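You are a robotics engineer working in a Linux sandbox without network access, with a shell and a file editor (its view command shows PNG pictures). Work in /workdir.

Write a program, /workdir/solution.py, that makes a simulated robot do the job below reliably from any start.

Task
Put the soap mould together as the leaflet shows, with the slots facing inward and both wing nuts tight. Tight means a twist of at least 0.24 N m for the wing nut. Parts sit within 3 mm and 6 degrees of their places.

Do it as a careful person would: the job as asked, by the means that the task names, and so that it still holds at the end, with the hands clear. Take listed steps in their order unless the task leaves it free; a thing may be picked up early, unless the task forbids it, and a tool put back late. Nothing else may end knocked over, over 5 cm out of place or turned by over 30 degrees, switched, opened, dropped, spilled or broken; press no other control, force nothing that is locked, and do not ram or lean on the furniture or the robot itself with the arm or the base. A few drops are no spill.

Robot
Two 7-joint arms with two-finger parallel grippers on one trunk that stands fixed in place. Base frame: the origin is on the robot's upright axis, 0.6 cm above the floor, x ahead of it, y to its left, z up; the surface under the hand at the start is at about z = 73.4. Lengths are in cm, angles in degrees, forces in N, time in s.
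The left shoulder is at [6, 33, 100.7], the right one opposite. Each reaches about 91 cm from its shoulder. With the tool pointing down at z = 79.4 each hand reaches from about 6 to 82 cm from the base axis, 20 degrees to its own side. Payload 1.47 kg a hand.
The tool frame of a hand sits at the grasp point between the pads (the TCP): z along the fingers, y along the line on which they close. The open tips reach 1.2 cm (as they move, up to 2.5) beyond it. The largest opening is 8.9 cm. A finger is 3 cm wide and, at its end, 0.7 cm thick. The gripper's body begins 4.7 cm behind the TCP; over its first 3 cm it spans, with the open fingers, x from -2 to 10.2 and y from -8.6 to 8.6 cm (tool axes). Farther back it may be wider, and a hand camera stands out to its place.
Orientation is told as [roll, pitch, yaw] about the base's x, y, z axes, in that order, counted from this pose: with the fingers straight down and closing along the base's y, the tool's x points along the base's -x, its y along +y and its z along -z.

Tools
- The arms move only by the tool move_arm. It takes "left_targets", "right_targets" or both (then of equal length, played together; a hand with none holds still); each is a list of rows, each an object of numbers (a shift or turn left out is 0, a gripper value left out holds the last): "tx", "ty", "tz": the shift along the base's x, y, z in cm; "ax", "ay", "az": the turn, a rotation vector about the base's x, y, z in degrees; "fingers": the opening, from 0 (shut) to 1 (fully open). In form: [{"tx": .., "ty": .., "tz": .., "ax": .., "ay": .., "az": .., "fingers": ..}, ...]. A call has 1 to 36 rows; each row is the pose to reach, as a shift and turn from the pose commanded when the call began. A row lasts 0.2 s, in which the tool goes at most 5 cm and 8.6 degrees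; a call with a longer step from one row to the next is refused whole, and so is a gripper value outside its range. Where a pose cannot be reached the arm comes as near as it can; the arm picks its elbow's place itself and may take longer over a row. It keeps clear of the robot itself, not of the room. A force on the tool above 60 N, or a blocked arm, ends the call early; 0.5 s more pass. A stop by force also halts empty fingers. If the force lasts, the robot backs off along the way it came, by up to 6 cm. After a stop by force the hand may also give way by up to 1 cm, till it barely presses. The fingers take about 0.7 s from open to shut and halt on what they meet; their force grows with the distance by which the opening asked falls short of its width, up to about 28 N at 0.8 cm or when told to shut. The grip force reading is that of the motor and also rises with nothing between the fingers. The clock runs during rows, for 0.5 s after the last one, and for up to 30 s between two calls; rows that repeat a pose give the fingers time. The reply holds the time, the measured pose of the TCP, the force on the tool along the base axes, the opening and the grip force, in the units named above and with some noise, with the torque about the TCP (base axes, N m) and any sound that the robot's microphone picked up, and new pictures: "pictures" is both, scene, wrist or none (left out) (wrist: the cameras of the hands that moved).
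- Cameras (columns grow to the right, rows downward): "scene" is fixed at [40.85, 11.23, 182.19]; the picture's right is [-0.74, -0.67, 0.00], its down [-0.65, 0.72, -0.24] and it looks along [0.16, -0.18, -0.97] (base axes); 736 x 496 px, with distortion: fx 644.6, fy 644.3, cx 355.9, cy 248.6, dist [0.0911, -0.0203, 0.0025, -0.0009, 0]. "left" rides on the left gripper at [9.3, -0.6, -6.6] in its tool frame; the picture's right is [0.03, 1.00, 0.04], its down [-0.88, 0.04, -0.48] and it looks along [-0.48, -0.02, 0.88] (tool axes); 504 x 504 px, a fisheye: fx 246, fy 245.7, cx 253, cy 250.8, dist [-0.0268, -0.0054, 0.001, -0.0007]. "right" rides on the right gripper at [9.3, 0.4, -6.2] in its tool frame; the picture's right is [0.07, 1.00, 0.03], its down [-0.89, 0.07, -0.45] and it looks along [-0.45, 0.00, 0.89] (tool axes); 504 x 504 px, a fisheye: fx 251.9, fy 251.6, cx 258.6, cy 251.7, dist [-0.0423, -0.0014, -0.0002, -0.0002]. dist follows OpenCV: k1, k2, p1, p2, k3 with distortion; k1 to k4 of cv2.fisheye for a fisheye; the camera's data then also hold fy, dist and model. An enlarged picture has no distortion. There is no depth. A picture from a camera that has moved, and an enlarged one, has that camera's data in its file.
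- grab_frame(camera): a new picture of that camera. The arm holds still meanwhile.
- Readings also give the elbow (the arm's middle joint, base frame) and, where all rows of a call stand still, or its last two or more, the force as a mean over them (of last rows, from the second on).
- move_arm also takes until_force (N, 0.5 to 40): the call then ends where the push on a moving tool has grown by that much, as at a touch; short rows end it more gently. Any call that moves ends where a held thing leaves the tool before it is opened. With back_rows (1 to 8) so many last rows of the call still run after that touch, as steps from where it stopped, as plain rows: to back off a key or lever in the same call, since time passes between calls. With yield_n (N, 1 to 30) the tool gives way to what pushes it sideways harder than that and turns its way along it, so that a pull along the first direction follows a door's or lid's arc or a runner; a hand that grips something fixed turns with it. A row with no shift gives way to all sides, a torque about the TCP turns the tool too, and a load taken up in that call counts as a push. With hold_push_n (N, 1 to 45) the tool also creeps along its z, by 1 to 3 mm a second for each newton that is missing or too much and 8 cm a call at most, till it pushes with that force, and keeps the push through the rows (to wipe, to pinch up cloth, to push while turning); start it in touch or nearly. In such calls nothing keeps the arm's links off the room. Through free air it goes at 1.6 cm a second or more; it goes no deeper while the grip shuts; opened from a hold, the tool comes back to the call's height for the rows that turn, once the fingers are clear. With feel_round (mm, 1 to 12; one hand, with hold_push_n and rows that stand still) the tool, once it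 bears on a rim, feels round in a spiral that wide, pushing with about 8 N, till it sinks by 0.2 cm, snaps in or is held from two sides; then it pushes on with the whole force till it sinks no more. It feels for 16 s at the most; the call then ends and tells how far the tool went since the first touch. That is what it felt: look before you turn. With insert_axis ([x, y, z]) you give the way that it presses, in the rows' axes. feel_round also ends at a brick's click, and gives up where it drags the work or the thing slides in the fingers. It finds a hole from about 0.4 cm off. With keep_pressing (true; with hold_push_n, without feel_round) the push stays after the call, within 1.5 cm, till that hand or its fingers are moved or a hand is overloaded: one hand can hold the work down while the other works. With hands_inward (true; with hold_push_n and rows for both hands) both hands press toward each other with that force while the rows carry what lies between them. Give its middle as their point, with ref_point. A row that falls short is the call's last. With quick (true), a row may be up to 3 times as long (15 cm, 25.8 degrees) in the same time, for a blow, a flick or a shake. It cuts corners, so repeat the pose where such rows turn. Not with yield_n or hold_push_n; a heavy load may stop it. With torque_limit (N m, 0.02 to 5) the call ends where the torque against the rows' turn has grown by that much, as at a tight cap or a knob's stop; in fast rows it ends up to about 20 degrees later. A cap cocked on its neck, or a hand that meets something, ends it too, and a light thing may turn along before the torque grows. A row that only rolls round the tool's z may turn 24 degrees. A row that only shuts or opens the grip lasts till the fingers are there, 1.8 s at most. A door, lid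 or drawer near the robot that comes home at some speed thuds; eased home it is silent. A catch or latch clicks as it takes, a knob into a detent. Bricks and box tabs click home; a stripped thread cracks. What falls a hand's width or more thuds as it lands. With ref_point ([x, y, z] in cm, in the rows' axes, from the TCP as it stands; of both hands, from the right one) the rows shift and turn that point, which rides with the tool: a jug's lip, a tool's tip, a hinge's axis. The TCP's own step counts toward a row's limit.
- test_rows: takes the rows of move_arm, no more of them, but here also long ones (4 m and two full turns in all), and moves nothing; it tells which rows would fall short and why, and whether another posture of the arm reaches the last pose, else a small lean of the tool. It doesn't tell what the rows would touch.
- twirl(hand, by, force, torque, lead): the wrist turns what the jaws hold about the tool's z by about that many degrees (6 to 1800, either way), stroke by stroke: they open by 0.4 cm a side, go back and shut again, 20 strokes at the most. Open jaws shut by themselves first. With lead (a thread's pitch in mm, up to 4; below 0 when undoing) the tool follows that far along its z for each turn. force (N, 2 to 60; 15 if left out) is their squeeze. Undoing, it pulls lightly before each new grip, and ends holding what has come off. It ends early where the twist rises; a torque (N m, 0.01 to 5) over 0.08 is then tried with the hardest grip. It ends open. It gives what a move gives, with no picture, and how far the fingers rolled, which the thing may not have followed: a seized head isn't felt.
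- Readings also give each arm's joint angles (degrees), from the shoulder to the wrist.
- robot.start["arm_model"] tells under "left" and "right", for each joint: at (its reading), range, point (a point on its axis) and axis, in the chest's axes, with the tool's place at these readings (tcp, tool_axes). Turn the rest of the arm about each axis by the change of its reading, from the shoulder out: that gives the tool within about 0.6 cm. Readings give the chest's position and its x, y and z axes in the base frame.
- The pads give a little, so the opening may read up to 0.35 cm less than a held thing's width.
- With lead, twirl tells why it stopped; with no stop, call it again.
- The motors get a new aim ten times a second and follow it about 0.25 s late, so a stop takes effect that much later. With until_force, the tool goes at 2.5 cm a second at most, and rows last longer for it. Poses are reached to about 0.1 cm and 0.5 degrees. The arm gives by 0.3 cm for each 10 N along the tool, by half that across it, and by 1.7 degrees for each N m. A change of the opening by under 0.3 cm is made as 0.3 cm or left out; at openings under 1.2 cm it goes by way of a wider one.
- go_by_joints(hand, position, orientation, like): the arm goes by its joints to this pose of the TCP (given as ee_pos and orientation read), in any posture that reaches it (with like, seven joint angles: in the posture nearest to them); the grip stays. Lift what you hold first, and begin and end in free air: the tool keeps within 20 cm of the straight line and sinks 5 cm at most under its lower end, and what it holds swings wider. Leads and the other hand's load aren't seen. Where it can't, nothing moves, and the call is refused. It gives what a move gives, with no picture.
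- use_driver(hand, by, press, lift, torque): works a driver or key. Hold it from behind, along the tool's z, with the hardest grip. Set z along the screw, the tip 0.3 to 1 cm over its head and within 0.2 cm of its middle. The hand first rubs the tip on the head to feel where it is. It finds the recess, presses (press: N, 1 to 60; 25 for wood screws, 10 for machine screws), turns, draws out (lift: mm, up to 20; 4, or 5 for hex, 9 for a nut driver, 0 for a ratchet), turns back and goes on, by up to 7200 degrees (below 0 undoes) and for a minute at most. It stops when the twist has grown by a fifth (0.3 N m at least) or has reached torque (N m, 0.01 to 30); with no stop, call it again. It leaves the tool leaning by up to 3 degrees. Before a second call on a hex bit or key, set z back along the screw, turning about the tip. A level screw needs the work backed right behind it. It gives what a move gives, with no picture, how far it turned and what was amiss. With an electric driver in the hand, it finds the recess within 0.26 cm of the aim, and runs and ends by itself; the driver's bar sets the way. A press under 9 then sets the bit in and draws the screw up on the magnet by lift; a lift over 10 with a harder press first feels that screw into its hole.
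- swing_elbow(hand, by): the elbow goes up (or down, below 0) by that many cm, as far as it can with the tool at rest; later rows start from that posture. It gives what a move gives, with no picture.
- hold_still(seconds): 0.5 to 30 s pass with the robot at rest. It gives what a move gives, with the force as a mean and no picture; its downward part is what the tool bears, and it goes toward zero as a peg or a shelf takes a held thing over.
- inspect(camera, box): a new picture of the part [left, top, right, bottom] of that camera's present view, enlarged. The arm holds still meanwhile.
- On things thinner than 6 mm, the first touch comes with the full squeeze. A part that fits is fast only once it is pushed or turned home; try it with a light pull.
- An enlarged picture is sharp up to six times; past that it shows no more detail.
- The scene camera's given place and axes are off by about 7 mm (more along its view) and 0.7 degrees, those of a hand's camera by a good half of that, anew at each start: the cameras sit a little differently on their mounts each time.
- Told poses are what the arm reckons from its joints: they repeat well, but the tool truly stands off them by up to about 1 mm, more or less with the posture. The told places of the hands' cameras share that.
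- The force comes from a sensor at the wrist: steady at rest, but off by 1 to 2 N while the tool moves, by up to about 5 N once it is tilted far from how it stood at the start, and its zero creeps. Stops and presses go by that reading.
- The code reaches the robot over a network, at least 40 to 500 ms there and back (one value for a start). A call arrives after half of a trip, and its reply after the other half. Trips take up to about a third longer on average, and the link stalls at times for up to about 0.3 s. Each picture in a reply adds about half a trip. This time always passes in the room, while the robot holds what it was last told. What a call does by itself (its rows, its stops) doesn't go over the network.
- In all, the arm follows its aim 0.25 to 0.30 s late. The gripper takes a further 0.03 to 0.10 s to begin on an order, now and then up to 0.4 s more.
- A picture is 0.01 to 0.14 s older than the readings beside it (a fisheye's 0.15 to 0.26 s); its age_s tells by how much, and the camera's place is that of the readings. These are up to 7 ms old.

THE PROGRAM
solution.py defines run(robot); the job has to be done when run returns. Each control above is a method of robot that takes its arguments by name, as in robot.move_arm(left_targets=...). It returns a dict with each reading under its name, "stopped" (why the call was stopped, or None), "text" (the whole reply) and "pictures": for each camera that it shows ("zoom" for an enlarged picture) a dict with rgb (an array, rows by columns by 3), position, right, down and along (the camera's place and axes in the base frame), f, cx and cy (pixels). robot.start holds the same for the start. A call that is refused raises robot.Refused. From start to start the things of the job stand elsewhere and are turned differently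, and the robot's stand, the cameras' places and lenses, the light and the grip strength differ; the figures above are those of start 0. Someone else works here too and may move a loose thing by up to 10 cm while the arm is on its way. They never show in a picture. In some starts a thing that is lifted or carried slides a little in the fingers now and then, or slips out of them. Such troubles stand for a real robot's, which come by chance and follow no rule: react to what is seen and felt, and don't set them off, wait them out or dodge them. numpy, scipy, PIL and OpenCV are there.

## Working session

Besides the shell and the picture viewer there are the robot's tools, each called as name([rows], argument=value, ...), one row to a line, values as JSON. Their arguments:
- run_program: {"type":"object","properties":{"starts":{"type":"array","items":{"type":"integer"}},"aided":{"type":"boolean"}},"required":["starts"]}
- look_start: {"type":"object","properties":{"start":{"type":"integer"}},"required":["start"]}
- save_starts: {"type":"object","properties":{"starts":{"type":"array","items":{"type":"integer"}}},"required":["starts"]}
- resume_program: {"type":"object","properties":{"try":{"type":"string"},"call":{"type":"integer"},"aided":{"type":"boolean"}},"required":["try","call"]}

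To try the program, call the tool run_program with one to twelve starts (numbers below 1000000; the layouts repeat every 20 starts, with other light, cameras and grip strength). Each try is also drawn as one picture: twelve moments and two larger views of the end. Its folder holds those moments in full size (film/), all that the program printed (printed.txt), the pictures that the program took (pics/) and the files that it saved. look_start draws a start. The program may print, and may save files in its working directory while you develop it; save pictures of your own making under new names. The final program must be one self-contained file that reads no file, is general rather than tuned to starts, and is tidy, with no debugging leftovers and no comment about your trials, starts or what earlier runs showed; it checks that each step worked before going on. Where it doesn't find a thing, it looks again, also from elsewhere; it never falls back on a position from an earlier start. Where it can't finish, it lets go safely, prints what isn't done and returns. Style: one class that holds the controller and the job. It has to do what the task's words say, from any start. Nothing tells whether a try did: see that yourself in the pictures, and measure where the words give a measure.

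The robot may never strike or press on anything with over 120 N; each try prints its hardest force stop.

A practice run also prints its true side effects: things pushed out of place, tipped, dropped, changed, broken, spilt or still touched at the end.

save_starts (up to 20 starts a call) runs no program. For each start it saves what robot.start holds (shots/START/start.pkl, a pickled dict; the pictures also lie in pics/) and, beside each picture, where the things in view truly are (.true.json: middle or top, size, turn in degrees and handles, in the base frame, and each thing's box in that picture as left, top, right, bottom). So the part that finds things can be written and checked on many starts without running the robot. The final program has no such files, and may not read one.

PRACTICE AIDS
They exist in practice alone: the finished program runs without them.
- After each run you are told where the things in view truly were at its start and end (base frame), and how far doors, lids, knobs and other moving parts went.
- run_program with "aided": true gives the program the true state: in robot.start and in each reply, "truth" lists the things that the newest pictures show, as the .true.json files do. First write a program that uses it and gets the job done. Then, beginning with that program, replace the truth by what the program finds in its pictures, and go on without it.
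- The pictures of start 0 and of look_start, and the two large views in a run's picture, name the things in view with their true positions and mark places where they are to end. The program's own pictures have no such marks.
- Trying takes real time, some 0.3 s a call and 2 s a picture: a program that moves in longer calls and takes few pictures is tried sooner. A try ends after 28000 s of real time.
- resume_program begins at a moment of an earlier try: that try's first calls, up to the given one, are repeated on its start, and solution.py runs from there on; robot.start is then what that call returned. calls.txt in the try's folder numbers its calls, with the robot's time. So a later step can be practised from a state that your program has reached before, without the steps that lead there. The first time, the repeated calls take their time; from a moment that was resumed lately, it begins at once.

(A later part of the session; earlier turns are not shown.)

```bash
cd /workdir && cat src/a_geom.py src/b_shapes.py src/d_arm.py
```

```text
"""Puts the soap mould together: boards, end boards, dividers, yokes and wing nuts, in the leaflet's order.

Things are found by fitting the edges of their models to pictures from the hand cameras.
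Lengths are in cm and angles in degrees.
"""
from contextlib import contextmanager, suppress
from functools import lru_cache
from itertools import islice, product
from types import SimpleNamespace as Record

import cv2
import numpy as np
from scipy.ndimage import gaussian_filter1d, maximum_filter
from scipy.spatial import ConvexHull
from scipy.spatial.transform import Rotation

X, Y, Z = np.eye(3)
DOWN = np.diag([-1.0, 1.0, -1.0])


# ---------------------------------------------------------------- poses

def turn(axis, degrees=1.0):
    """Rotation matrix about a unit axis, or by a rotation vector."""
    return cv2.Rodrigues(np.radians(np.asarray(axis, float) * degrees))[0]


def rotvec(rotation):
    return Rotation.from_matrix(rotation).as_rotvec(degrees=True)


def pose(position=(0, 0, 0), rotation=np.eye(3)):
    matrix = np.eye(4)
    matrix[:3, :3], matrix[:3, 3] = rotation, position
    return matrix


def inverse(frame):
    return pose(-frame[:3, :3].T @ frame[:3, 3], frame[:3, :3].T)


def carry(frame, points):
    """Points of a frame in its parent's axes."""
    return np.asarray(points, float) @ frame[:3, :3].T + frame[:3, 3]


def shifted(frame, shift):
    """The pose, shifted along its parent's axes."""
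    return pose(frame[:3, 3] + shift, frame[:3, :3])


def nudged(frame, step):
    """The pose after a step (shift and rotation vector) in its own axes."""
    return frame @ pose(step[:3], turn(step[3:]))


def between(one, other, share):
    """The pose so far along the way from one pose to the other."""
    step = inverse(one) @ other
    return nudged(one, share * np.r_[step[:3, 3], rotvec(step[:3, :3])])


def gap(one, other):
    """Distance and angle between two poses."""
    cosine = (np.trace(one[:3, :3].T @ other[:3, :3]) - 1) / 2
    return norm(one[:3, 3] - other[:3, 3]), np.degrees(np.arccos(np.clip(cosine, -1, 1)))


def norm(vectors):
    return np.sqrt(np.square(vectors).sum(-1))


def unit(vectors):
    return vectors / np.maximum(norm(vectors), 1e-12)[..., None]


def heading(vectors):
    return np.degrees(np.arctan2(vectors[..., 1], vectors[..., 0]))


def angle(one, other):
    return np.degrees(np.arccos(np.clip(unit(one) @ unit(other), -1, 1)))


def swing(one, other):
    """The shortest rotation vector that takes one direction to the other."""
    return unit(np.cross(one, other)) * angle(one, other)


def footprint(frame):
    """The pose's place and turn as seen from above."""
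    return pose((*frame[:2, 3], 0), turn(Z, heading(frame[:3, 0])))


def wrapped(degrees):
    return (degrees + 180) % 360 - 180


def without(things, *left_out):
    return [thing for thing in things if not any(thing is other for other in left_out)]


# ---------------------------------------------------------------- shapes

EDGE_STEP = 0.06
BASE_TOP, GROOVE_FLOOR, GROOVE_Y, STUD_X, STUD_TOP = 2.2, 1.4, 3.35, 13.95, 9.8
BOARD_HEIGHT, END_X, DIVIDER_X = 5.9, 11.95, 5.8
BOARD_TOP = GROOVE_FLOOR + BOARD_HEIGHT
YOKE_FEET, YOKE_HEIGHT = 1.2, 2.4
WING = [(0.55, 0.25), (1.28, 0.51), (1.87, 1.39), (1.77, 2.16), (1.1, 2.15), (0.55, 1.03)]


def both(half):
    return -half, half


def block(xs, ys, zs, top=0.0, corner=0.0):
    """Corner points of a box, with chamfers round its top and down its corners."""
    points = []
    for (z, inset), (x, sx), (y, sy) in product([(zs[0], 0), (zs[1] - top, 0), (zs[1], top)],
                                                [(min(xs), 1), (max(xs), -1)], [(min(ys), 1), (max(ys), -1)]):
        points += [(x + sx * (inset + corner), y + sy * inset, z), (x + sx * inset, y + sy * (inset + corner), z)]
    return points


def lathe(profile, x=0.0, phase=0.0):
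    """Corner points of an upright body of revolution, from (radius, height) pairs."""
    return [(x + r * np.cos(a), r * np.sin(a), z) for r, z in profile for a in (np.arange(16) + phase) * np.pi / 8]


def pieces_of(kind):
    """Convex pieces of a thing at its nominal size; the origin is the middle of its foot."""
    sides = (-1, 1)
    if kind == "base":
        rim = dict(zs=(0.5, BASE_TOP), top=0.1, corner=0.3)
        stud = [(0.3, STUD_TOP - 1.8), (0.3, STUD_TOP - 0.1), (0.2, STUD_TOP)]
        return ([block(both(16.5), both(5.75), (0, GROOVE_FLOOR), corner=0.3),
                 block(both(16.2), both(2.7), (0.5, BASE_TOP), top=0.1)]
                + [block(both(16.5), (4.0 * s, 5.75 * s), **rim) for s in sides]
                + [block((15.25 * s, 16.5 * s), both(5.75), **rim) for s in sides]
                + [lathe(stud, STUD_X * s) for s in sides]
                + [lathe([(0.26, 1), (0.26, STUD_TOP - 1.8)], STUD_X * s) for s in sides])
    if kind == "board":
        cuts = [0.2, DIVIDER_X - 0.2, DIVIDER_X + 0.2, END_X - 0.55, END_X + 0.55, 15.2]
        return ([block(both(15.2), (-0.6, 0.2), (0, BOARD_HEIGHT), top=0.09)]
                + [block(s * np.array(cuts[k:k + 2]), (-0.1, 0.6), (0, BOARD_HEIGHT), top=0.09)
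                   for s in sides for k in (0, 2, 4)])
    if kind == "end board":
        return [block(both(0.5), both(3.1), (0, 5.0), top=0.08)]
    if kind == "divider":
        return [block(both(0.15), both(3.1), (0, 5.0)), block(both(0.15), both(1.7), (1, 6.8))]
    if kind == "yoke":
        return ([block(both(1.1), both(5.1), (YOKE_FEET, YOKE_HEIGHT), top=0.1, corner=0.2)]
                + [block(both(1.05), (4.05 * s, 5.0 * s), (0, YOKE_FEET + 0.1)) for s in sides])
    if kind == "wing nut":
        return ([lathe([(0.75, 0), (0.79, 0.04), (0.79, 0.96), (0.75, 1.0)], phase=0.5)]
                + [[(s * x, y, z) for x, z in WING for y in both(0.15)] for s in sides])
    if kind == "plate rack":
        rim = dict(zs=(0, 2.4), top=0.1, corner=0.2)
        return ([block(both(9), both(4), (0, 0.6))]
                + [block(both(10), (3.17 * s, 4.5 * s), **rim) for s in sides]
                + [block((8.55 * s, 10 * s), both(4.5), **rim) for s in sides]
                + [block(s * np.array(xs), both(4), (0, 2.4)) for s in sides for xs in ((0.2, 3.8), (4.2, 7.45))])
    if kind == "board rack":
        return ([block(both(7), both(1.2), (0, 0.8))]
                + [block((5.75 * s, 8.25 * s), both(5), (0, 0.8)) for s in sides]
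                + [block((5.75 * s, 8.25 * s), ys, (0, 2.4), top=0.08)
                   for s in sides for ys in ((-5, -3.48), both(2.12), (3.48, 5))])
    if kind == "finger":
        knuckle = [(0.3, -3.7), (1.25, -2.8), (4.2, -6.0), (4.2, -8.0), (0.3, -8.0)]
        return [block(both(1.58), (0, 0.72), (-3.7, 0.06), top=0.05), block(both(1.58), (0.3, 1.25), (-4.5, -1.55)),
                [(x, y, z) for x in both(1.7) for y, z in knuckle]]
    if kind == "palm":
        return [block(both(2.4), both(4.9), (-8, -4.7)) + block(both(3.8), both(5.2), (-17, -8))]
    if kind == "cuff":
        camera = [(8.1, -5.7), (10.5, -7.0), (11.8, -9.5), (4.7, -18), (3.5, -16)]
        return [[(x, y, z) for x, z in camera for y in both(2.8)], block((-6.3, -3), both(2), (-17, -8.3)),
                block(both(4.8), both(4.8), (-31, -16), corner=2.8)]
    if kind == "forearm":
        return [block(both(5.5), both(5.5), (-6, 41), corner=3.2)]
    raise KeyError(kind)


def depth(shape, points):
    """How far points lie inside a shape (above 0) or, at least, outside it (below 0)."""
    return -np.min([(points @ planes[:, :3].T + planes[:, 3]).max(1) for planes in shape.planes], axis=0)


def edge_rows(hull, step):
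    """Rows of point, tangent and the two face normals along the edges of a convex hull."""
    edges = {}
    for face, corners in enumerate(hull.simplices):
        for k, other in enumerate(hull.neighbors[face]):
            normals = hull.equations[[face, other], :3]
            if normals[0] @ normals[1] < 0.9999:
                edges[tuple(sorted(np.delete(corners, k)))] = normals.ravel()
    for ends, normals in edges.items():
        a, b = hull.points[list(ends)]
        count = max(1, int(norm(b - a) / step))
        along = (np.arange(count)[:, None] + 0.5) / count
        yield np.hstack([a + along * (b - a), np.tile(np.r_[unit(b - a), normals], (count, 1))])


def ring_rows(radius, height, facing):
    """The same rows for the rim of an upright hole."""
    angles = np.arange(0, 2 * np.pi, EDGE_STEP / radius)
    cos, sin, one = np.cos(angles), np.sin(angles), np.ones_like(angles)
    return np.c_[radius * cos, radius * sin, height * one, -sin, cos, 0 * one,
                 0 * one, 0 * one, facing * one, -cos, -sin, 0 * one]


def make_shape(pieces):
    """A union of convex pieces; its skin is a set of points along all their edges."""
    hulls = [ConvexHull(piece) for piece in pieces]
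    corners = np.vstack([hull.points[hull.vertices] for hull in hulls])
    low, high = corners.min(0), corners.max(0)
    skin = np.vstack([corners] + [rows[:, :3] for hull in hulls for rows in edge_rows(hull, 0.35)])
    return Record(hulls=hulls, planes=[np.unique(hull.equations.round(7), axis=0) for hull in hulls], skin=skin,
                  corners=corners, low=low, high=high, box=np.array(list(product(*zip(low, high)))),
                  middle=(low + high) / 2, radius=norm(high - low) / 2)


@lru_cache(None)
def shape_of(kind):
    return make_shape(pieces_of(kind))


@lru_cache(None)
def edges_of(kind):
    """Closely spaced points on the edges that a thing can show: not those inside it or on its flat seams.

    Within the outline a blunt edge never shows, and a chamfer's upper edge only from the chamfer's side (aspect).
    """
    shape = shape_of(kind)
    rows = np.vstack([rows for hull in shape.hulls for rows in edge_rows(hull, EDGE_STEP)])
    across = np.cross(rows[:, 3:6], rows[:, 6:9])
    filled = sum(depth(shape, rows[:, :3] + 0.01 * (np.cos(a) * rows[:, 6:9] + np.sin(a) * across)) > -1e-4
                 for a in (np.arange(36) + 0.25) * np.pi / 18)
    holes = {"yoke": [(0.47, YOKE_HEIGHT, 1)], "wing nut": [(0.33, 0, -1), (0.33, 1.0, 1)]}.get(kind, [])
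    rows = np.vstack([rows[(filled != 18) & (filled < 35)]] + [ring_rows(*hole) for hole in holes])
    normals = rows[:, 6:].reshape(-1, 2, 3)
    bluntness, aspects = normals.prod(1).sum(1), normals.sum(1)
    aspects[(bluntness > 0.6) & (aspects[:, 2] > 1.5), 2] = 0
    aspects[bluntness > 0.85] = 0
    return Record(points=rows[:, :3], tangents=rows[:, 3:6], normals=normals, aspects=aspects,
                  rank=np.arange(len(rows)) * 0.6180339887 % 1)


@lru_cache(None)
def filling_of(kind):
    """Points spread through the inside of a thing."""
    shape = shape_of(kind)
    points = np.random.default_rng(0).uniform(shape.low, shape.high, (4000, 3))
    return points[depth(shape, points) > 0.08][:150]


# ---------------------------------------------------------------- things

def make_thing(kind, frame, scale=1.0, shape=None):
    """A thing. At rest it has the tilt and height of the pose rest or, on a carrier, the pose home in its axes."""
    return Record(kind=kind, shape=shape or shape_of(kind), frame=frame, scale=scale, rest=frame,
                  carrier=None, home=None, seat=None)


def moved(thing, frame):
    """A copy of the thing at another pose."""
    return Record(**{**vars(thing), "frame": frame})


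def outward(thing, points):
    """Points of a thing's model in the base frame."""
    return carry(thing.frame, np.asarray(points, float) * thing.scale)


def inward(thing, points):
    return (points - thing.frame[:3, 3]) @ thing.frame[:3, :3] / thing.scale


def middle(thing):
    return outward(thing, thing.shape.middle)


def corners(things):
    return np.vstack([outward(thing, thing.shape.corners) for thing in things])


def hides(thing, points, eye, margin=-0.012):
    """Whether the thing, grown by the margin, lies between each point and the eye."""
    shape, points = thing.shape, inward(thing, points)
    rays = inward(thing, eye) - points
    share = np.clip(((shape.middle - points) * rays).sum(1) / (rays * rays).sum(1), 0, 1)
    near = np.flatnonzero(norm(points + share[:, None] * rays - shape.middle) < shape.radius + margin + 0.1)
    hidden = np.zeros(len(points), bool)
    for planes in shape.planes:
        if not len(near):
            break
        rate = rays[near] @ planes[:, :3].T
        rate[np.abs(rate) < 1e-9] = 1e-9
        cross = (margin - points[near] @ planes[:, :3].T - planes[:, 3]) / rate
        hit = np.where(rate < 0, cross, 0).max(1) < np.where(rate > 0, cross, 1).min(1).clip(None, 1)
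        hidden[near[hit]] = True
        near = near[~hit]
    return hidden


def touches(one, other, margin):
    """Whether two things come nearer to each other than the margin."""
    for a, b in ((one, other), (other, one)):
        box = inward(b, outward(a, a.shape.box))
        if (box.min(0) > b.shape.high + margin).any() or (box.max(0) < b.shape.low - margin).any():
            return False
    return any(reaches(b, outward(a, a.shape.skin), margin) for a, b in ((one, other), (other, one)))


def reaches(thing, points, margin):
    """Whether the thing comes nearer to any of the points than the margin."""
    points = inward(thing, points)
    points = points[((points > thing.shape.low - margin) & (points < thing.shape.high + margin)).all(1)]
    return len(points) > 0 and depth(thing.shape, points).max() > -margin


# ---------------------------------------------------------------- the arm

FULL_OPENING, PAD_HALF = 8.87, 1.5
UPPER_ARM, FOREARM, FOREARM_DIP, WRIST_OFFSET, HAND_LENGTH, LINK_RADIUS = 29.8, 35.1, 12.75, 7.6, 24.7, 6.0
STRETCH, ROLL_RANGE = 64.2, 166.0


def tip_of(opening):
    """How far the fingertips reach beyond the TCP."""
    return np.sqrt(5.5 ** 2 - (opening / 2 - 0.9) ** 2) - 3.0


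def gripper(tool, opening):
    """The two fingers, the palm and the cuff with the camera."""
    finger = pose((0, opening / 2, tip_of(opening)))
    return [make_thing("finger", tool @ finger), make_thing("finger", tool @ pose(rotation=turn(Z, 180)) @ finger),
            make_thing("palm", tool), make_thing("cuff", tool)]


def pointing(position, yaw, lean=np.zeros(3)):
    """A tool pose: fingers down, turned about the vertical, then leaned by a level rotation vector."""
    return pose(position, turn(lean) @ turn(Z, yaw) @ DOWN)


def yaw_and_lean(tool):
    lean = swing(-Z, tool[:3, 2])
    return heading(-turn(-lean) @ tool[:3, 0]), lean


def posture(shoulder, tool):
    """About how the arm stands, elbow up, for a tool pose."""
    fingers = tool[:3, 2]
    wrist = flange = tool[:3, 3] - HAND_LENGTH * fingers
    for _ in range(4):
        reach = wrist - shoulder
        stretch, side = norm(reach), unit(np.array([-reach[1], reach[0], 0]))
        bend = np.degrees(np.arccos(min(1, (FOREARM ** 2 + stretch ** 2 - UPPER_ARM ** 2) / (2 * FOREARM * stretch))))
        forearm = turn(side, bend + FOREARM_DIP) @ reach / stretch
        offset = unit(forearm - (forearm @ fingers) * fingers)
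        wrist = flange - WRIST_OFFSET * offset
    elbow = wrist - FOREARM * turn(side, -FOREARM_DIP) @ forearm
    return Record(stretch=norm(wrist - shoulder), links=np.linspace(wrist, elbow, 6), flex=angle(forearm, fingers),
                  roll=heading(offset @ tool[:3, :3]), outward=np.array([side[1], -side[0], 0]))


def limbs(shoulder, tool, opening):
    """The gripper and the forearm."""
    wrist, *_, elbow = posture(shoulder, tool).links
    return gripper(tool, opening) + [make_thing("forearm", pose(wrist, turn(swing(Z, elbow - wrist))))]


def in_reach(stand):
    return 22 < stand.stretch < STRETCH + 0.1 and 12 < stand.flex < 150 and abs(stand.roll) < ROLL_RANGE


def drawn_in(shoulder, tool):
    """The tool pose, brought toward the shoulder as far as it is out of reach."""
    for _ in range(4):
        stand = posture(shoulder, tool)
        if stand.stretch <= STRETCH:
            break
        tool = shifted(tool, -1.1 * (stand.stretch - STRETCH) * stand.outward)
    return tool


def line(start, end, step=4.0, swivel=7.0):
    """Poses along the straight way to a pose, without the first."""
    distance, degrees = gap(start, end)
    count = int(max(distance / step, degrees / swivel)) + 1
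    return [between(start, end, k / count) for k in range(1, count + 1)]


def arc(start, end, laps, bow):
    """Poses along a way that bows out by a vector and turns the short way round, or by so many laps more."""
    (yaw, lean), (last_yaw, last_lean) = yaw_and_lean(start), yaw_and_lean(end)
    sweep, shift = wrapped(last_yaw - yaw) + 360 * laps, end[:3, 3] - start[:3, 3]
    count = int(max((norm(shift) + 4 * norm(bow)) / 4.0, np.hypot(sweep, norm(last_lean - lean)) / 6.5)) + 1
    shares = np.cumsum(np.r_[0.3, 0.7, np.ones(count - 1), 0.7, 0.3]) / (count + 1)
    return [pointing(start[:3, 3] + s * shift + 4 * s * (1 - s) * bow, yaw + s * sweep, lean + s * (last_lean - lean))
            for s in shares]


def rows_for(start, tools):
    """The rows of move_arm for as many of these poses as fit into one call."""
    steps = np.array([np.r_[tool[:3, 3] - start[:3, 3], rotvec(tool[:3, :3] @ start[:3, :3].T)] for tool in tools[:36]])
    jumps = np.flatnonzero(norm(np.diff(steps[:, 3:], axis=0)) > 30)
    return [dict(zip(("tx", "ty", "tz", "ax", "ay", "az"), step))
            for step in steps[:jumps[0] + 1 if len(jumps) else None].tolist()]


# ---------------------------------------------------------------- grasps and seats

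# Ways to hold each part, the best first: the axis that the fingers close along, the width there,
# how far below the point held the pads reach, how far the hand may lean, and the points to hold.
HOLDS = {
    "board": [(Y, 1.2, 1.2, 60, [(x, 0, z) for z in (4.7, 1.2) for x in (0, -2.5, 2.5, -4.5, 4.5)]),
              (Z, BOARD_HEIGHT, 0.5, 20, [(x, 0, BOARD_HEIGHT / 2) for x in (-2.9, 2.9, -8.5, 8.5)])],
    "end board": [(X, 1.0, 0.7, 60, [(0, y, z) for z in (4.35, 0.65, 2.5) for y in (0, -2.15, 2.15)]),
                  (Y, 6.2, 0.6, 60, [(0, 0, z) for z in (2.5, 4.0, 1.0)]),
                  (Z, 5.0, 0.6, 30, [(0, y, 2.5) for y in (0, -2, 2)])],
    "divider": [(X, 0.3, 0.7, 60, [(0, 0, 6.0), (0, 0, 0.8)] + [(0, y, z) for z in (0.8, 2.5, 4.2) for y in both(2.3)]),
                (Y, 6.2, 0.6, 0, [(0, 0, z) for z in (2.5, 1.2, 3.8)]),
                (Z, 6.8, 0.6, 0, [(0, 0, 3.4)])],
    "yoke": [(X, 2.2, 0.5, 60, [(0, y, 1.9) for y in (0, -1, 1)] + [(0, y, 0.7) for y in both(4.5)]),
             (Z, YOKE_HEIGHT, 0.7, 40, [(0, y, YOKE_HEIGHT / 2) for y in both(4.5)])],
    "wing nut": [(X, 3.74, 1.1, 60, [(0, 0, 1.7)]), (Y, 1.55, 0.3, 20, [(0, 0, 0.5)]), (Z, 2.15, 0.6, 10, [(0, 0, 1.08)])],
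}
# Each part's seats in the base's axes, in the leaflet's order, and the height over them at which it enters.
SEATS = {
    "board": [pose((0, s * GROOVE_Y, GROOVE_FLOOR), turn(Z, 90 + 90 * s)) for s in (-1, 1)],
    "end board": [pose((x, 0, BASE_TOP)) for x in both(END_X)],
    "divider": [pose((x, 0, BASE_TOP)) for x in (0, *both(DIVIDER_X))],
    "yoke": [pose((x, 0, BOARD_TOP - YOKE_FEET)) for x in both(STUD_X)],
    "wing nut": [pose((x, 0, BOARD_TOP - YOKE_FEET + YOKE_HEIGHT)) for x in both(STUD_X)],
}
# The slots of each rack, in its axes, with the parts that stand in them at first.
RACKS = {
    "board rack": [("board", (0, y, 0.8)) for y in both(2.8)],
    "plate rack": [("end board" if abs(x) == 8 else "divider", (x, 0, 0.6)) for x in (-8, 8, -4, 0, 4)],
}
PLATES = ("end board", "divider")
ENTRY = {"board": 0.8, "end board": 5.1, "divider": 5.1, "yoke": 2.4, "wing nut": 1.3}
DEEP_ENOUGH = {"board": 0.3, "end board": 0.8, "divider": 0.8, "yoke": 0.5, "wing nut": 0.85}
SPINS = {"board": (0,), "end board": (0, 180), "divider": (0, 180), "yoke": (0, 180), "wing nut": range(0, 360, 30)}
STANDING_TILTS = {"wing nut": (0, -10, 10, -20, 20), "divider": ()}

# The ways in which a loose part can rest on the table, with the turn after which it looks the same.
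RESTS = {
    "board": [(np.eye(3), 180), (turn(X, 90), 180), (turn(X, -90), 180)],
    "end board": [(np.eye(3), 180), (turn(Y, 90), 180), (turn(X, 90), 180)],
    "divider": [(np.eye(3), 180), (turn(Y, 90), 360)],
    "yoke": [(np.eye(3), 180), (turn(Y, 90), 360), (turn(Y, 180), 180)],
    "wing nut": [(turn(X, 90), 360), (turn(X, 118), 360), (np.eye(3), 180)],
}


def likeliest_way_up(seen, before):
    """Boards look the same upside down: the step, if any, to the likelier of a sighted one's two poses."""
    likelihood = 2 * seen.frame[2, 2] + seen.frame[:3, 0] @ before.frame[:3, 0]
    flipped = seen.kind in ("board", "end board") and likelihood < 0
    return pose(seen.shape.high[2] * seen.scale * Z, turn(Y, 180)) if flipped else pose()


def tilts_of(kind):
    """Rotations, evenly spread, for all the ways in which a part can be propped up that look different."""
    if kind == "board":
        return [turn(Y, pitch) @ turn(X, roll) for pitch in range(0, 26, 5) for roll in range(-90, 90, 18)]
    spiral = np.arange(80) + 0.5
    xs = spiral / len(spiral)
    ups = np.c_[xs, np.sqrt(1 - xs ** 2) * np.cos(2.4 * spiral), np.sqrt(1 - xs ** 2) * np.sin(2.4 * spiral)]
    return [turn(swing(up, Z)) for up in np.r_[np.eye(3), ups] if kind != "end board" or up[2] >= 0]


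def rough_holds(part):
    """Ways to pinch a part round its middle from any side, the narrowest first; it then turns between the pads."""
    levellest = max(part.frame[:3, :3].T, key=lambda axis: norm(axis[:2]))
    axes = np.array([turn(Z, heading(levellest) + yaw) @ X @ part.frame[:3, :3] for yaw in range(0, 180, 15)])
    widths = np.ptp(axes @ part.shape.corners.T, axis=1)
    return [(axes[k], widths.min(), 3, 50, [part.shape.middle]) for k in np.argsort(widths)]


def grasps(part, table, slack=0):
    """Tool poses that take the part where it lies; with slack, rough ones for which the fingers open so much wider."""
    for way, (axis, width, bite, most, points) in enumerate(rough_holds(part) if slack else HOLDS[part.kind]):
        slant = abs(part.frame[2, :3] @ axis)
        if slant > 0.8:
            continue
        for (rank, point), side, lean in product(enumerate(points), (1, -1), range(-most, most + 1, 10)):
            anchor, closing = outward(part, point), side * part.frame[:3, :3] @ axis
            up = unit(Z - closing[2] * closing)
            if reaches(part, np.array([anchor + 2.6 * up]), 0):
                continue
            fingers = turn(closing, lean) @ -up
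            across = np.cross(closing, fingers)
            edge = across if across @ up >= 0 else -across
            below = min(bite, max(anchor[2] - table - 0.22, 0.7 * (anchor[2] - table)))
            slope = max(np.tan(np.radians(abs(lean))), 1e-6)
            chord = min(below / slope, 2 * PAD_HALF * np.hypot(1, slope) - below * slope) - below * slope
            tip = anchor - below * up - chord / 2 * unit(edge - (edge @ up) * up) + PAD_HALF * edge
            tool = pose(tip - tip_of(width * part.scale) * fingers, np.c_[across, closing, fingers])
            yield Record(tool=tool, grip=inverse(tool) @ part.frame, width=width * part.scale, axis=side * axis,
                         opening=min(FULL_OPENING, width + 1.6 + slack), slack=slack, point=np.array(point),
                         back=up @ tool[:3, :3], way=way,
                         cost=(0.2 if slack else 0.6) * way + 0.15 * ((rank + 1) // 2) + (lean / 35) ** 2 + 2 * slant ** 2)


def backed(tool, grasp, distance):
    """The tool's pose so far back along the way by which it comes to a grasp."""
    return tool @ pose(distance * grasp.back)


def go_together(one, other):
    """Whether two hands can have these grasps of a part at the same time."""
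    hands = [gripper(inverse(grasp.grip), grasp.opening) for grasp in (one, other)]
    return not any(touches(a, b, 1.0 if a.kind == b.kind == "finger" else 2.5) for a, b in product(*hands))


def meetings(giving, taking, side, table):
    """Poses of a part in free air before the robot at which two hands, the giver from that side, have these grips."""
    first, second = inverse(giving), inverse(taking)
    across = carry(first, -HAND_LENGTH * Z) - carry(second, -HAND_LENGTH * Z)
    squared = pose(rotation=turn(swing(across, side * Y))) @ pose(-(first[:3, 3] + second[:3, 3]) / 2)
    return [pose((x, 0, table + 24), turn(X, bank) @ turn(Y, spin)) @ squared
            for x, bank, spin in product((42, 50), (0, -20, 20), range(0, 360, 15))]


def pinched(part, grasp, tool):
    """A part's pose in the tool's axes once the pads have squared and centred it."""
    grip = inverse(tool) @ part.frame
    point = carry(grip, grasp.point * part.scale)
    rotation = turn(swing(grip[:3, :3] @ grasp.axis, Y)) @ grip[:3, :3]
    return pose(point * [1, 0, 1] - rotation @ grasp.point * part.scale, rotation)


def strain(stand):
    """A cost for postures near the ends of the arm's range."""
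    return (max(0, stand.stretch - 56) / 8) ** 2 + (max(0, abs(stand.roll) - 130) / 30) ** 2 + (max(0, 35 - stand.flex) / 15) ** 2
```

```bash
cd /workdir && cat src/e_motion.py; cat dev.py x2.py
```

```text
# ---------------------------------------------------------------- the job

TABLE_GUESS, SURVEY_HEIGHT, WATCH_HEIGHT = 73.4, 34.0, 28.0
HOVER, RETREAT, CARRY_HEIGHT = 4.0, 10.0, 12.0
SURE, LIKELY, CERTAIN = 0.35, 0.42, 0.52

# How far things may be off, as shifts along and turns about three axes.
UNPLACED = (1, 1, 0.7, 1, 1, 3)
RESTING = (1, 1, 0.08, 0.5, 0.5, 8)
STEADY = (0.3, 0.3, 0.05, 0.15, 0.15, 1)
SLOTTED = (0.08, 0.08, 0.03, 0.7, 0.7, 0.7)
RACKED = (0.5, 0.08, 0.03, 0.7, 0.3, 0.7)
PROPPED = (1, 1, 1, 12, 12, 12)
SEATED = (0.2, 0.2, 0.4, 3, 3, 5)
SPINNING = (0.05, 0.05, 0.1, 1, 1, 15)
FIXED = (0.001,) * 6
FELT = (1, 1, 0.005, 0.3, 0.3, 3)
GRIPPED = (0.5, 0.1, 0.5, 0.7, 8, 0.7)
PARKED_JOINTS = [-18, -33, 0, 129, 0, 84, 0]
SURVEY_SPOTS = ((42, 42), (72, 42), (72, 14), (42, 14))
ROUND_THE_BASE = ((32, -125, 12), (17, -45, -12), (30, 40, -25), (17, 125, 8), (17, 0, 5))
VIEWPOINTS = ((125, 12), (0, -5), (-125, 12), (-70, 5), (70, 5), (160, 25))

# A nut is turned by the flats of its wings, with the fingertips so high over its foot. Twists are in N m.
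FORK_HEIGHT, FORK_OPENING, CLEAR_OF_WINGS, PITCH = 1.5, 1.0, 4.8, 0.1
SEATED_TWIST, FINAL_TWIST, HALF_TURN = 0.08, 0.38, 179.9

# A step that went wrong but can be tried again.
Mishap = InterruptedError


def expect(condition, trouble):
    if not condition:
        raise Mishap(trouble)


class MouldJob:
    """Drives the two arms and builds the mould."""

    def __init__(self, robot):
        self.robot, self.reading = robot, robot.start
        self.left, self.right = self.arms = [self.describe_arm("left", 1), self.describe_arm("right", -1)]
        self.table, self.scale = TABLE_GUESS, 1.0
        self.things, self.screens, self.survey = [], [], []
        self.base, self.tight = None, 0

    # ------------------------------------------------------------ moving

    def describe_arm(self, name, side):
        arm = Record(name=name, side=side, mount=np.zeros(6), blue=np.zeros(2), load=None, parked=False, trust=3)
        picture = self.reading["pictures"][name]
        arm.shoulder = np.add(self.reading["chest position"], self.reading["arm_model"][name]["point"][0])
        arm.aim, arm.lens = self.tool(arm), make_lens(picture)
        arm.camera = inverse(arm.aim) @ camera_pose(picture)
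        return arm

    def read(self, arm, name):
        return np.array(self.reading[f"{arm.name}_{name}"], float)

    def other(self, arm):
        return self.right if arm is self.left else self.left

    def nearest_first(self, point):
        return sorted(self.arms, key=lambda arm: norm(arm.shoulder[:2] - point[:2]))

    def opening(self, arm):
        return float(self.read(arm, "opening"))

    def tool(self, arm):
        """The measured pose of an arm's TCP."""
        rotation = Rotation.from_euler("xyz", self.read(arm, "orientation"), degrees=True).as_matrix()
        return pose(self.read(arm, "ee_pos"), rotation @ DOWN)

    def note(self, reply):
        self.reading = {**self.reading, **reply}
        for arm in self.arms:
            if arm.load:
                arm.load.frame = self.tool(arm) @ arm.grip
        return reply

    def play(self, arm, tools, opening=None, **options):
        """Moves through the poses and tells whether the arm got to the last one.

        Rows count from the commanded pose, which is tracked in arm.aim and kept true by the readings.
        """
        arm.parked = False
        while tools:
            rows = rows_for(arm.aim, tools)
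            if opening is not None:
                rows[0]["fingers"] = float(np.clip(opening / FULL_OPENING, 0, 1))
            reply = self.note(self.robot.move_arm(**{f"{arm.name}_targets": rows}, **options))
            way, tools = tools[:len(rows)], tools[len(rows):]
            distance, degrees = gap(way[-1], self.tool(arm))
            arrived = not reply["stopped"] and distance < 0.8 and degrees < 3
            arm.aim, arm.trust = (way[-1], arm.trust) if arrived else (self.tool(arm), 1)
            self.check_grip(arm, way)
            if not arrived:
                return False
        if norm(self.read(arm, "force")) < 5:
            arm.trust = min(arm.trust + 1, 8)
            arm.aim = between(arm.aim, self.tool(arm), 1 / arm.trust)
        return True

    def check_grip(self, arm, way):
        """Notices a part that has twisted or slipped out; the arm stops about three rows of its way after that."""
        part = arm.load
        if part and self.opening(arm) < max(0.45 * arm.width, arm.width - 0.5):
            tool = self.settle(arm)
            arm.width = self.opening(arm)
            if arm.width < 0.13:
                row = np.argmin([gap(tool, each)[0] for each in way])
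                arm.load, part.frame = None, way[max(0, row - 3)] @ arm.grip
            raise Mishap("it twisted in the fingers" if arm.load else "it slipped out of the fingers")

    def slide(self, arm, end, step=2.0, opening=None, **options):
        """Moves along a straight line, and waits for the arm to settle."""
        return self.play(arm, line(arm.aim, end, step) + [end], opening, **options)

    def roll(self, arm, degrees, step=22.5, **options):
        """Turns the tool about its own z, clockwise as seen from the wrist."""
        turns = np.linspace(0, degrees, int(np.ceil(abs(degrees) / step)) + 1)[1:]
        return self.play(arm, [arm.aim @ pose(rotation=turn(Z, each)) for each in turns], **options)

    def settle(self, arm):
        """Waits till the arm stands still, and returns the pose of its TCP."""
        for _ in range(4):
            before = self.tool(arm)
            self.note(self.robot.hold_still(seconds=0.5))
            distance, degrees = gap(before, self.tool(arm))
            if distance < 0.03 and degrees < 0.16:
                break
        return self.tool(arm)

    def set_fingers(self, arm, opening):
        self.play(arm, [arm.aim], opening)
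        return self.opening(arm)

    def obstacles(self, *left_out):
        return without(self.things + self.screens, *left_out)

    def body(self, arm):
        return limbs(arm.shoulder, self.tool(arm), self.opening(arm))

    def movers(self, tool, opening, load):
        return gripper(tool, opening) + ([moved(load, tool @ load.frame)] if load else [])

    def blocked(self, arm, tool, opening, obstacles, margin, load=None):
        """Whether the arm at this pose, or a thing in its hand given in the tool's axes, would touch anything."""
        links = posture(arm.shoulder, tool).links
        if links[:, 2].min() < self.table + LINK_RADIUS + 1 or any(reaches(o, links, LINK_RADIUS + 1) for o in obstacles):
            return True
        for mover, extra in zip(self.movers(tool, opening, load), (0, 0, 0.4, 0.8, 0)):
            if corners([mover])[:, 2].min() < self.table + min(margin, 0.3) + extra - 0.1:
                return True
            if any(touches(mover, other, margin + extra) for other in obstacles):
                return True
        return False

    def on_table(self, point):
        """How far inside the table's edge a point lies."""
        return cv2.pointPolygonTest(self.chart.edge, point[:2].tolist(), True)

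    def exposure(self, tools):
        """How much of a way leads over the open mould or along the table's edge, where parts shouldn't be carried."""
        places = np.array([tool[:3, 3] for tool in tools])
        over_mould = (np.abs(inward(self.base, places)[:, :2]) < (END_X + 1, GROOVE_Y + 1)).all(1)
        return over_mould.sum() + 2 * sum(self.on_table(place) < 6 for place in places)

    def route(self, arm, start, end, opening, obstacles, load=None):
        """Poses of a free way between two tool poses, or None: one list up and over all the parts, and one down."""
        bows = sorted((0, -8, -18, 8, 18), key=lambda bow: self.exposure(arc(start, end, 0, bow * X)) if load else 0)
        lowest = max(tool[2, 3] + max(0, self.table + CARRY_HEIGHT - corners(self.movers(tool, opening, load))[:, 2].min())
                     for tool in (start, end))
        for rise, bow, laps in product((0, 2, 5, 9, 14, 20), bows, (0, 1, -1)):
            level = lowest + rise
            first, last = (drawn_in(arm.shoulder, shifted(tool, (level - tool[2, 3]) * Z)) for tool in (start, end))
            over = [drawn_in(arm.shoulder, tool) for tool in arc(first, last, laps, bow * X)]
            stands = [posture(arm.shoulder, tool) for tool in [first] + over]
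            rolls = np.array([stand.roll for stand in stands])
            if (np.abs(np.diff(rolls)).max() > 30 or np.abs(rolls).max() > max(ROLL_RANGE, abs(rolls[0]) + 1)
                    or not all(22 < stand.stretch and 12 < stand.flex < 150 for stand in stands)):
                continue
            probes = [(tool, 1.8) for tool in over[2:-3]]
            probes += [(tool, 0.4) for tool in line(start, first, 1.5)[1:] + line(end, last, 1.5)[:-1]]
            order = np.argsort(np.arange(len(probes)) * 0.618 % 1)
            if not any(self.blocked(arm, probes[k][0], opening, obstacles, probes[k][1], load) for k in order):
                return line(start, first, 3.0) + over, line(last, end, 0.5)
        return None

    def held(self, arm):
        """What the arm holds, in the tool's axes."""
        return moved(arm.load, arm.grip) if arm.load else None

    def go(self, arm, end, opening=None):
        """Goes to a pose by a free way and tells whether it got there."""
        self.park(self.other(arm))
        return self.travel(arm, end, opening)

    def travel(self, arm, end, opening=None):
        widest = max(self.opening(arm), opening or 0)
        way = self.route(arm, arm.aim, end, widest, self.obstacles(arm.load) + self.body(self.other(arm)), self.held(arm))
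        if way is None:
            return False
        over, down = way
        arrived = self.play(arm, over + over[-1:], opening)
        if "blocked" in (self.reading["stopped"] or ""):
            raise RuntimeError(f"the {arm.name} arm has met something on its way")
        self.raise_elbow(arm)
        return arrived and (gap(over[-1], end)[0] < 0.01 or self.play(arm, down, until_force=8))

    def raise_elbow(self, arm):
        if abs(self.read(arm, "joint angles")[2]) > 12:
            with suppress(self.robot.Refused):
                self.note(self.robot.swing_elbow(hand=arm.name, by=30))

    def parking(self, arm):
        """A tool pose out of the other arm's way, from which the camera watches the mould once that is found."""
        if self.base is None:
            spot = (34, 42 * arm.side, self.table + SURVEY_HEIGHT)
            return pointing(spot, heading(spot - arm.shoulder) + 180)
        for y in range(50, 30, -3):
            spot = (32, y * arm.side, self.table + WATCH_HEIGHT)
            ahead = unit((middle(self.base) - spot) * [1, 1, 0])
            tool = pointing(spot, heading(ahead), 35 * np.cross(ahead, Z))
            if not self.blocked(arm, tool, FULL_OPENING, self.screens, 2.5):
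                break
        return tool

    def park(self, arm):
        if not arm.parked:
            arm.parked = self.travel(arm, self.parking(arm), None if arm.load else FULL_OPENING)

    def unfold(self, arm):
        """Parks the arm with its elbow straight up, the posture that all planning counts on."""
        end = self.parking(arm)
        self.slide(arm, shifted(arm.aim, (end[2, 3] + 2 - arm.aim[2, 3]) * Z), opening=FULL_OPENING)
        for _ in range(2):
            try:
                self.note(self.robot.go_by_joints(hand=arm.name, position=end[:3, 3].tolist(), like=PARKED_JOINTS,
                                                  orientation=[0, 0, float(yaw_and_lean(end)[0])]))
                arm.aim, arm.trust, arm.parked = self.tool(arm), 1, True
                return
            except self.robot.Refused:
                self.park(arm)

    # ------------------------------------------------------------ looking

    def look(self, arm, *patches):
        """Views from where the arm stands: one enlarged on each set of points, or the whole picture for None."""
        tool = self.settle(arm)
        blinds = self.body(arm)[:3] + self.body(self.other(arm)) * (not self.other(arm).parked)
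        stance, views = make_stance(tool @ arm.camera, arm, blinds), []
        for points in patches:
            if points is None:
                picture = self.note(self.robot.grab_frame(camera=arm.name))["pictures"][arm.name]
            else:
                box = box_round(arm.lens, eye_of(stance), points)
                picture = self.note(self.robot.inspect(camera=arm.name, box=box))["pictures"]["zoom"]
            stance.told = camera_pose(picture)
            views.append(make_view(picture, stance))
        return views

    def overlook(self, arm, spot, height, roll, tilt=0.0):
        """A tool pose so high over the table, with the camera facing a spot; roll 0 has the camera outermost."""
        spot = np.r_[spot[:2], self.table]
        yaw = heading(spot - arm.shoulder) + 180 + roll
        ahead = turn(Z, yaw) @ X
        tool = pointing((0, 0, height), yaw, tilt * np.cross(ahead, Z))
        eye = carry(tool, arm.camera[:3, 3])
        return drawn_in(arm.shoulder, shifted(tool, spot - eye * [1, 1, 0] - ahead * eye[2] * np.tan(np.radians(max(0, 10 + tilt)))))

    def square(self, spot, half):
        return np.array([(spot[0] + dx, spot[1] + dy, self.table) for dx, dy in product(both(half), repeat=2)])

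    def look_over_table(self, roll, tilt):
        """Adds views of the whole table to the survey, and notes the table's colour for each camera."""
        for arm in self.arms:
            for x, y in SURVEY_SPOTS:
                spot = (x, y * arm.side)
                if self.go(arm, self.overlook(arm, spot, SURVEY_HEIGHT - 2, roll * arm.side, tilt), FULL_OPENING):
                    self.survey.append(Record(spot=spot, arm=arm, views=self.look(arm, None, self.square(spot, 18))))
            maps = [from_above(station.views[0], np.arange(32, 72), np.arange(-50, 50), self.table)
                    for station in self.survey if station.arm is arm]
            if not maps:
                raise RuntimeError(f"the {arm.name} hand cannot look over the table")
            arm.blue[:] = np.percentile(np.vstack([blueness(tones[shown]) for tones, shown in maps]), 65, axis=0)
        self.chart_table()


# ======== development hooks
import pickle,time,traceback,functools
np.set_printoptions(precision=2,suppress=True,linewidth=200)
LOG=open('log.txt','w');DUMP=dict(views=[],events=[]);LEVEL=[0]
def log(*a): print('  '*LEVEL[0],*a,file=LOG,flush=True)
def eul(F): return Rotation.from_matrix(F[:3,:3]).as_euler('xyz',degrees=True)
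def brief(x):
    if isinstance(x,np.ndarray): return f"<{x[:3,3]}{eul(x).round(1)}>" if x.shape==(4,4) else (str(x) if x.size<8 else '..')
    if isinstance(x,(float,np.floating)): return f"{x:.3g}"
    if isinstance(x,Record):
        d=x.__dict__
        if 'shoulder' in d: return x.name
        if 'kind' in d: return x.kind+brief(x.frame)
        if 'tones' in d: return f"v{x.n}"
        if 'takes' in d: return 'plan('+' ~ '.join(f"{t.arm.name} w{t.grasp.way} pt{t.grasp.point} at{brief(t.grasp.tool@pose(rotation=DOWN))}" for t in x.takes)+(f" to{brief(x.goal.frame@inverse(x.takes[-1].grasp.grip)@pose(rotation=DOWN))} seat {x.goal.seat} cost {x.cost:.2f})" if x.goal else ')')
        return '_'
    if isinstance(x,(list,tuple)): return '['+' '.join(map(brief,x[:4]))+(' ..' if len(x)>4 else '')+']'
    return str(x)
_mv=make_view
def make_view(picture,stance):
    v=_mv(picture,stance); v.n=len(DUMP['views'])
    DUMP['views'].append(dict(lens=v.lens.__dict__,told=camera_pose(picture),sid=len(DUMP['views']) if not hasattr(stance,'sid') else stance.sid,blinds=[(b.kind,b.frame) for b in stance.blinds],png=cv2.imencode('.jpg',np.asarray(picture['rgb'])[...,::-1],[cv2.IMWRITE_JPEG_QUALITY,97,cv2.IMWRITE_JPEG_SAMPLING_FACTOR,cv2.IMWRITE_JPEG_SAMPLING_FACTOR_444])[1],hand='left' if stance.mount is JOB.left.mount else 'right'))
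    stance.sid=DUMP['views'][-1]['sid']; return v
def snap(): return [(t.kind,t.frame.copy(),t.scale,t.seat) for t in JOB.things]
def save_state(job):
    d={k:v for k,v in job.__dict__.items() if k not in('robot','survey')}
    d['reading']={k:v for k,v in d['reading'].items() if k not in('pictures','truth')}
    pickle.dump(d,open(f'state_{CALLS[0]}.pkl','wb'))
def trace(name,after=None,args=True):
    f=getattr(MouldJob,name,None)
    if f is None: return
    def g(self,*a,**k):
        if args: log(f"{name}({', '.join(map(brief,a))}) t={self.reading['t']:.0f} call={CALLS[0]} cpu={time.process_time():.0f}")
        n=len(DUMP['views']);before=snap();LEVEL[0]+=1
        try: r=f(self,*a,**k)
        except Mishap as e:
            if not hasattr(e,'told'): e.told=log('MISHAP',e)
            raise
        except Exception as e:
            if not hasattr(e,'told'): e.told=log(traceback.format_exc())
            raise
        finally:
            LEVEL[0]-=1
            DUMP['events'].append(dict(name=name,views=(n,len(DUMP['views'])),before=before,after=snap(),mounts={x.name:x.mount.copy() for x in self.arms},table=self.table))
            if name=='find_stray': DUMP['events'][-1].update(arg=[t is a[0] for t in self.things].index(True),spot=a[1])
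        if r is not None or after or not args: log(f"{name} -> {brief(r)}",after(self,r,*a) if after else '')
        if LEVEL[0]==0: save_state(self)
        return r
    setattr(MouldJob,name,g)
CALLS=[0];LASTFIT=[0]
_fit=fit
def fit(views,groups,*a,**k):
    r=_fit(views,groups,*a,**k);LASTFIT[0]=(f'{r:.2f}',groups[0].step);return r
_note=MouldJob.note
def note(self,reply):
    CALLS[0]+=1
    if isinstance(reply.get('truth'),list) and reply.get('pictures'): TRUTH[:]=reply['truth']+(TRUTH if 'zoom' in reply['pictures'] else [])
    extra=[l for l in reply.get('text','').split('\n') if l and not l.startswith(('t:','left_','right_','chest','picture','Picture')) and '.png' not in l and 'joints allow' not in l and l!='taken' and 'of its own' not in l and not l.endswith('can: row 1')]
    if reply.get('stopped') or extra: log('!',CALLS[0],reply.get('stopped'),' | '.join(extra)[:300])
    return _note(self,reply)
MouldJob.note=note
_adopt=MouldJob.adopt
def adopt(self,things,found,*a):
    F=things[0].frame;r=_adopt(self,things,found,*a);d=inverse(F)@things[0].frame
    log('saw' if r else 'NOT SEEN',f"v{len(DUMP['views'])-1}",things[0].kind,len(things),f'{max([e.score for e in found]+[0]):.2f}/{len(found)}'+(f" flip {max([0]+[e.score for e in found if e.things[0].frame[:3,1]@things[0].frame[:3,1]<0]):.2f}" if things[0].kind=='board' else '')+' moved',d[:3,3],rotvec(d[:3,:3]).round(1),true_off(self,things[0]))
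    return r
MouldJob.adopt=adopt
def true_off(self,thing):
    T=[t for t in TRUTH if 'centre' in t]
    if not T: return ''
    c=corners([thing]);t=min(T,key=lambda t:norm(t['centre']-middle(thing)));return f"TRUE {t['centre']-middle(thing)}"
TRUTH=[]
_sighting=MouldJob.sighting
def sighting(self,views,things,spread,*a):
    r=_sighting(self,views,things,spread,*a)
    if spread==SEATED: d=inverse(things[0].frame)@r.things[0].frame;log('seated?',brief(views),f'{r.score:.2f}',middle(r.things[0])-middle(things[0]),rotvec(d[:3,:3]).round(1),true_off(self,things[0]))
    return r
MouldJob.sighting=sighting
_nudge=MouldJob.nudge
def nudge(self,arm,d):
    _nudge(self,arm,d);log(f'nudge {d:.0f} j7 {self.wrist(arm):.0f} twist {self.twist(arm):.3f} other {self.twist(self.other(arm)):.3f}',self.read(arm,'force'),self.read(self.other(arm),'force'))
MouldJob.nudge=nudge
_play=MouldJob.play
def play(self,arm,tools,*a,**k):
    r=_play(self,arm,tools,*a,**k)
    if not r: log('play short',brief(tools[-1]@pose(rotation=DOWN)),'at',brief(self.tool(arm)@pose(rotation=DOWN)),self.read(arm,'force'),self.read(arm,'joint angles'))
    return r
MouldJob.play=play
_look=MouldJob.look
def look(self,arm,*p):
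    r=_look(self,arm,*p)
    DUMP['views'][-1]['truth']=self.reading.get('truth');DUMP['views'][-1]['tool']=self.tool(arm)
    return r
MouldJob.look=look
trace('calibrate',lambda j,r:f"table {j.table:.2f} scale {j.scale:.4f} {j.left.mount} {j.right.mount} {brief(j.base)}")
trace('take_stock',lambda j,r:'\n'.join(brief(t) for t in j.obstacles()))
for n in ('place','pick','insert','put_down','line_up','confirm','run_down','tighten','find_again','hand_over','find_stray','reach_wings','fasten','sits_right','stand_down','recover'): trace(n)
trace('feel_base',lambda j,r:brief(j.base));trace('find_base',lambda j,r:brief(j.base)+f' {j.base.scale:.3f}');trace('choose',args=False);trace('set_fingers',args=False);trace('adjust',args=False)
trace('lower',lambda j,r,arm,tool,entry,short,*a:f"entry {entry:.2f} short {short:.2f} F {j.read(arm,'force')} off {carry(inverse(tool),j.tool(arm)[:3,3])[:2]} {rotvec(tool[:3,:3].T@j.tool(arm)[:3,:3])}",False)
def run(robot):
    global JOB
    if 'RESUME' in globals():
        JOB=MouldJob.__new__(MouldJob); JOB.__dict__.update(pickle.load(open(f'/workdir/runs/{RESUME[0]}/state_{RESUME[1]}.pkl','rb')))
        JOB.robot=robot; JOB.survey=[]; JOB.reading={**JOB.reading,**robot.start}; CALLS[0]=RESUME[1]; MouldJob.take_stock=lambda j:None
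    else: JOB=MouldJob(robot)
    try:
        if 'EXPERIMENT' in globals(): EXPERIMENT(JOB)
        else: JOB.run()
    except Exception:
        log(traceback.format_exc()); print(traceback.format_exc()[-120:])
    finally:
        DUMP['blue']={a.name:a.blue for a in JOB.arms};DUMP['final']=snap(); pickle.dump(DUMP,open('dump.pkl','wb'))
# practice only: lets parts fall at random points of their carries
_travel=MouldJob.travel
def travel(self,arm,end,opening=None):
    part=arm.load
    if part and getattr(part,'drops',0)<DROPS.get(part.kind,0) and norm(middle(part)-middle(self.base))>8 and (np.abs(inward(self.base,(end@arm.grip)[:3,3]))[:2]<(16,5)).all() and gap(arm.aim,end)[0]>6:
        way=self.route(arm,arm.aim,end,self.opening(arm),self.obstacles(part)+self.body(self.other(arm)),self.held(arm))
        if way:
            part.drops=getattr(part,'drops',0)+1
            over=way[0];k=RNG.integers(2,len(over));over=over+over[-1:]*4
            if k>9: self.play(arm,over[:k-8])
            seg=over[k-8 if k>9 else 0:k+4];rows=rows_for(arm.aim,seg);seg=seg[:len(rows)]
            rows[max(0,len(rows)-5)]['fingers']=min(1,(arm.width+.6)/FULL_OPENING)
            self.note(self.robot.move_arm(**{arm.name+'_targets':rows}))
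            self.note(self.robot.move_arm(**{arm.name+'_targets':[dict(fingers=0)]}))
            log('DROP',part.kind,k,len(over)-4);arm.aim,arm.trust,arm.parked=self.tool(arm),1,False
            self.check_grip(arm,seg)
    return _travel(self,arm,end,opening)
MouldJob.travel=travel
def print(*a,file=None,flush=False):
    (file or LOG).write(' '.join(map(str,a))+'\n');(file or LOG).flush()
def EXPERIMENT(j):
    global RNG,DROPS
    RNG=np.random.default_rng(int(abs(j.reading['pictures']['left']['position'][0])*1e4)+SALT)
    DROPS={'board':int(RNG.random()<PBOARD),'end board':1,'divider':1,'yoke':1,'wing nut':1}
    j.take_stock()
    for kind in SEATS:
        for _ in SEATS[kind]:
            try: j.place(kind)
            except (RuntimeError,j.robot.Refused) as e:
                log('GAVE UP',kind,repr(e));j.stand_down();j.note(j.robot.grab_frame(camera='scene'))
                if kind=='board': return
                lost=[p for p in j.parts(kind) if p.seat is None and getattr(p,'drops',0)]
                j.things=without(j.things,*lost)
                if 'in sight' not in str(e): j.screens+=lost
    if len(j.family(j.base))==12: j.fasten()
    j.stand_down()
SALT,PBOARD=0,0.5
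```

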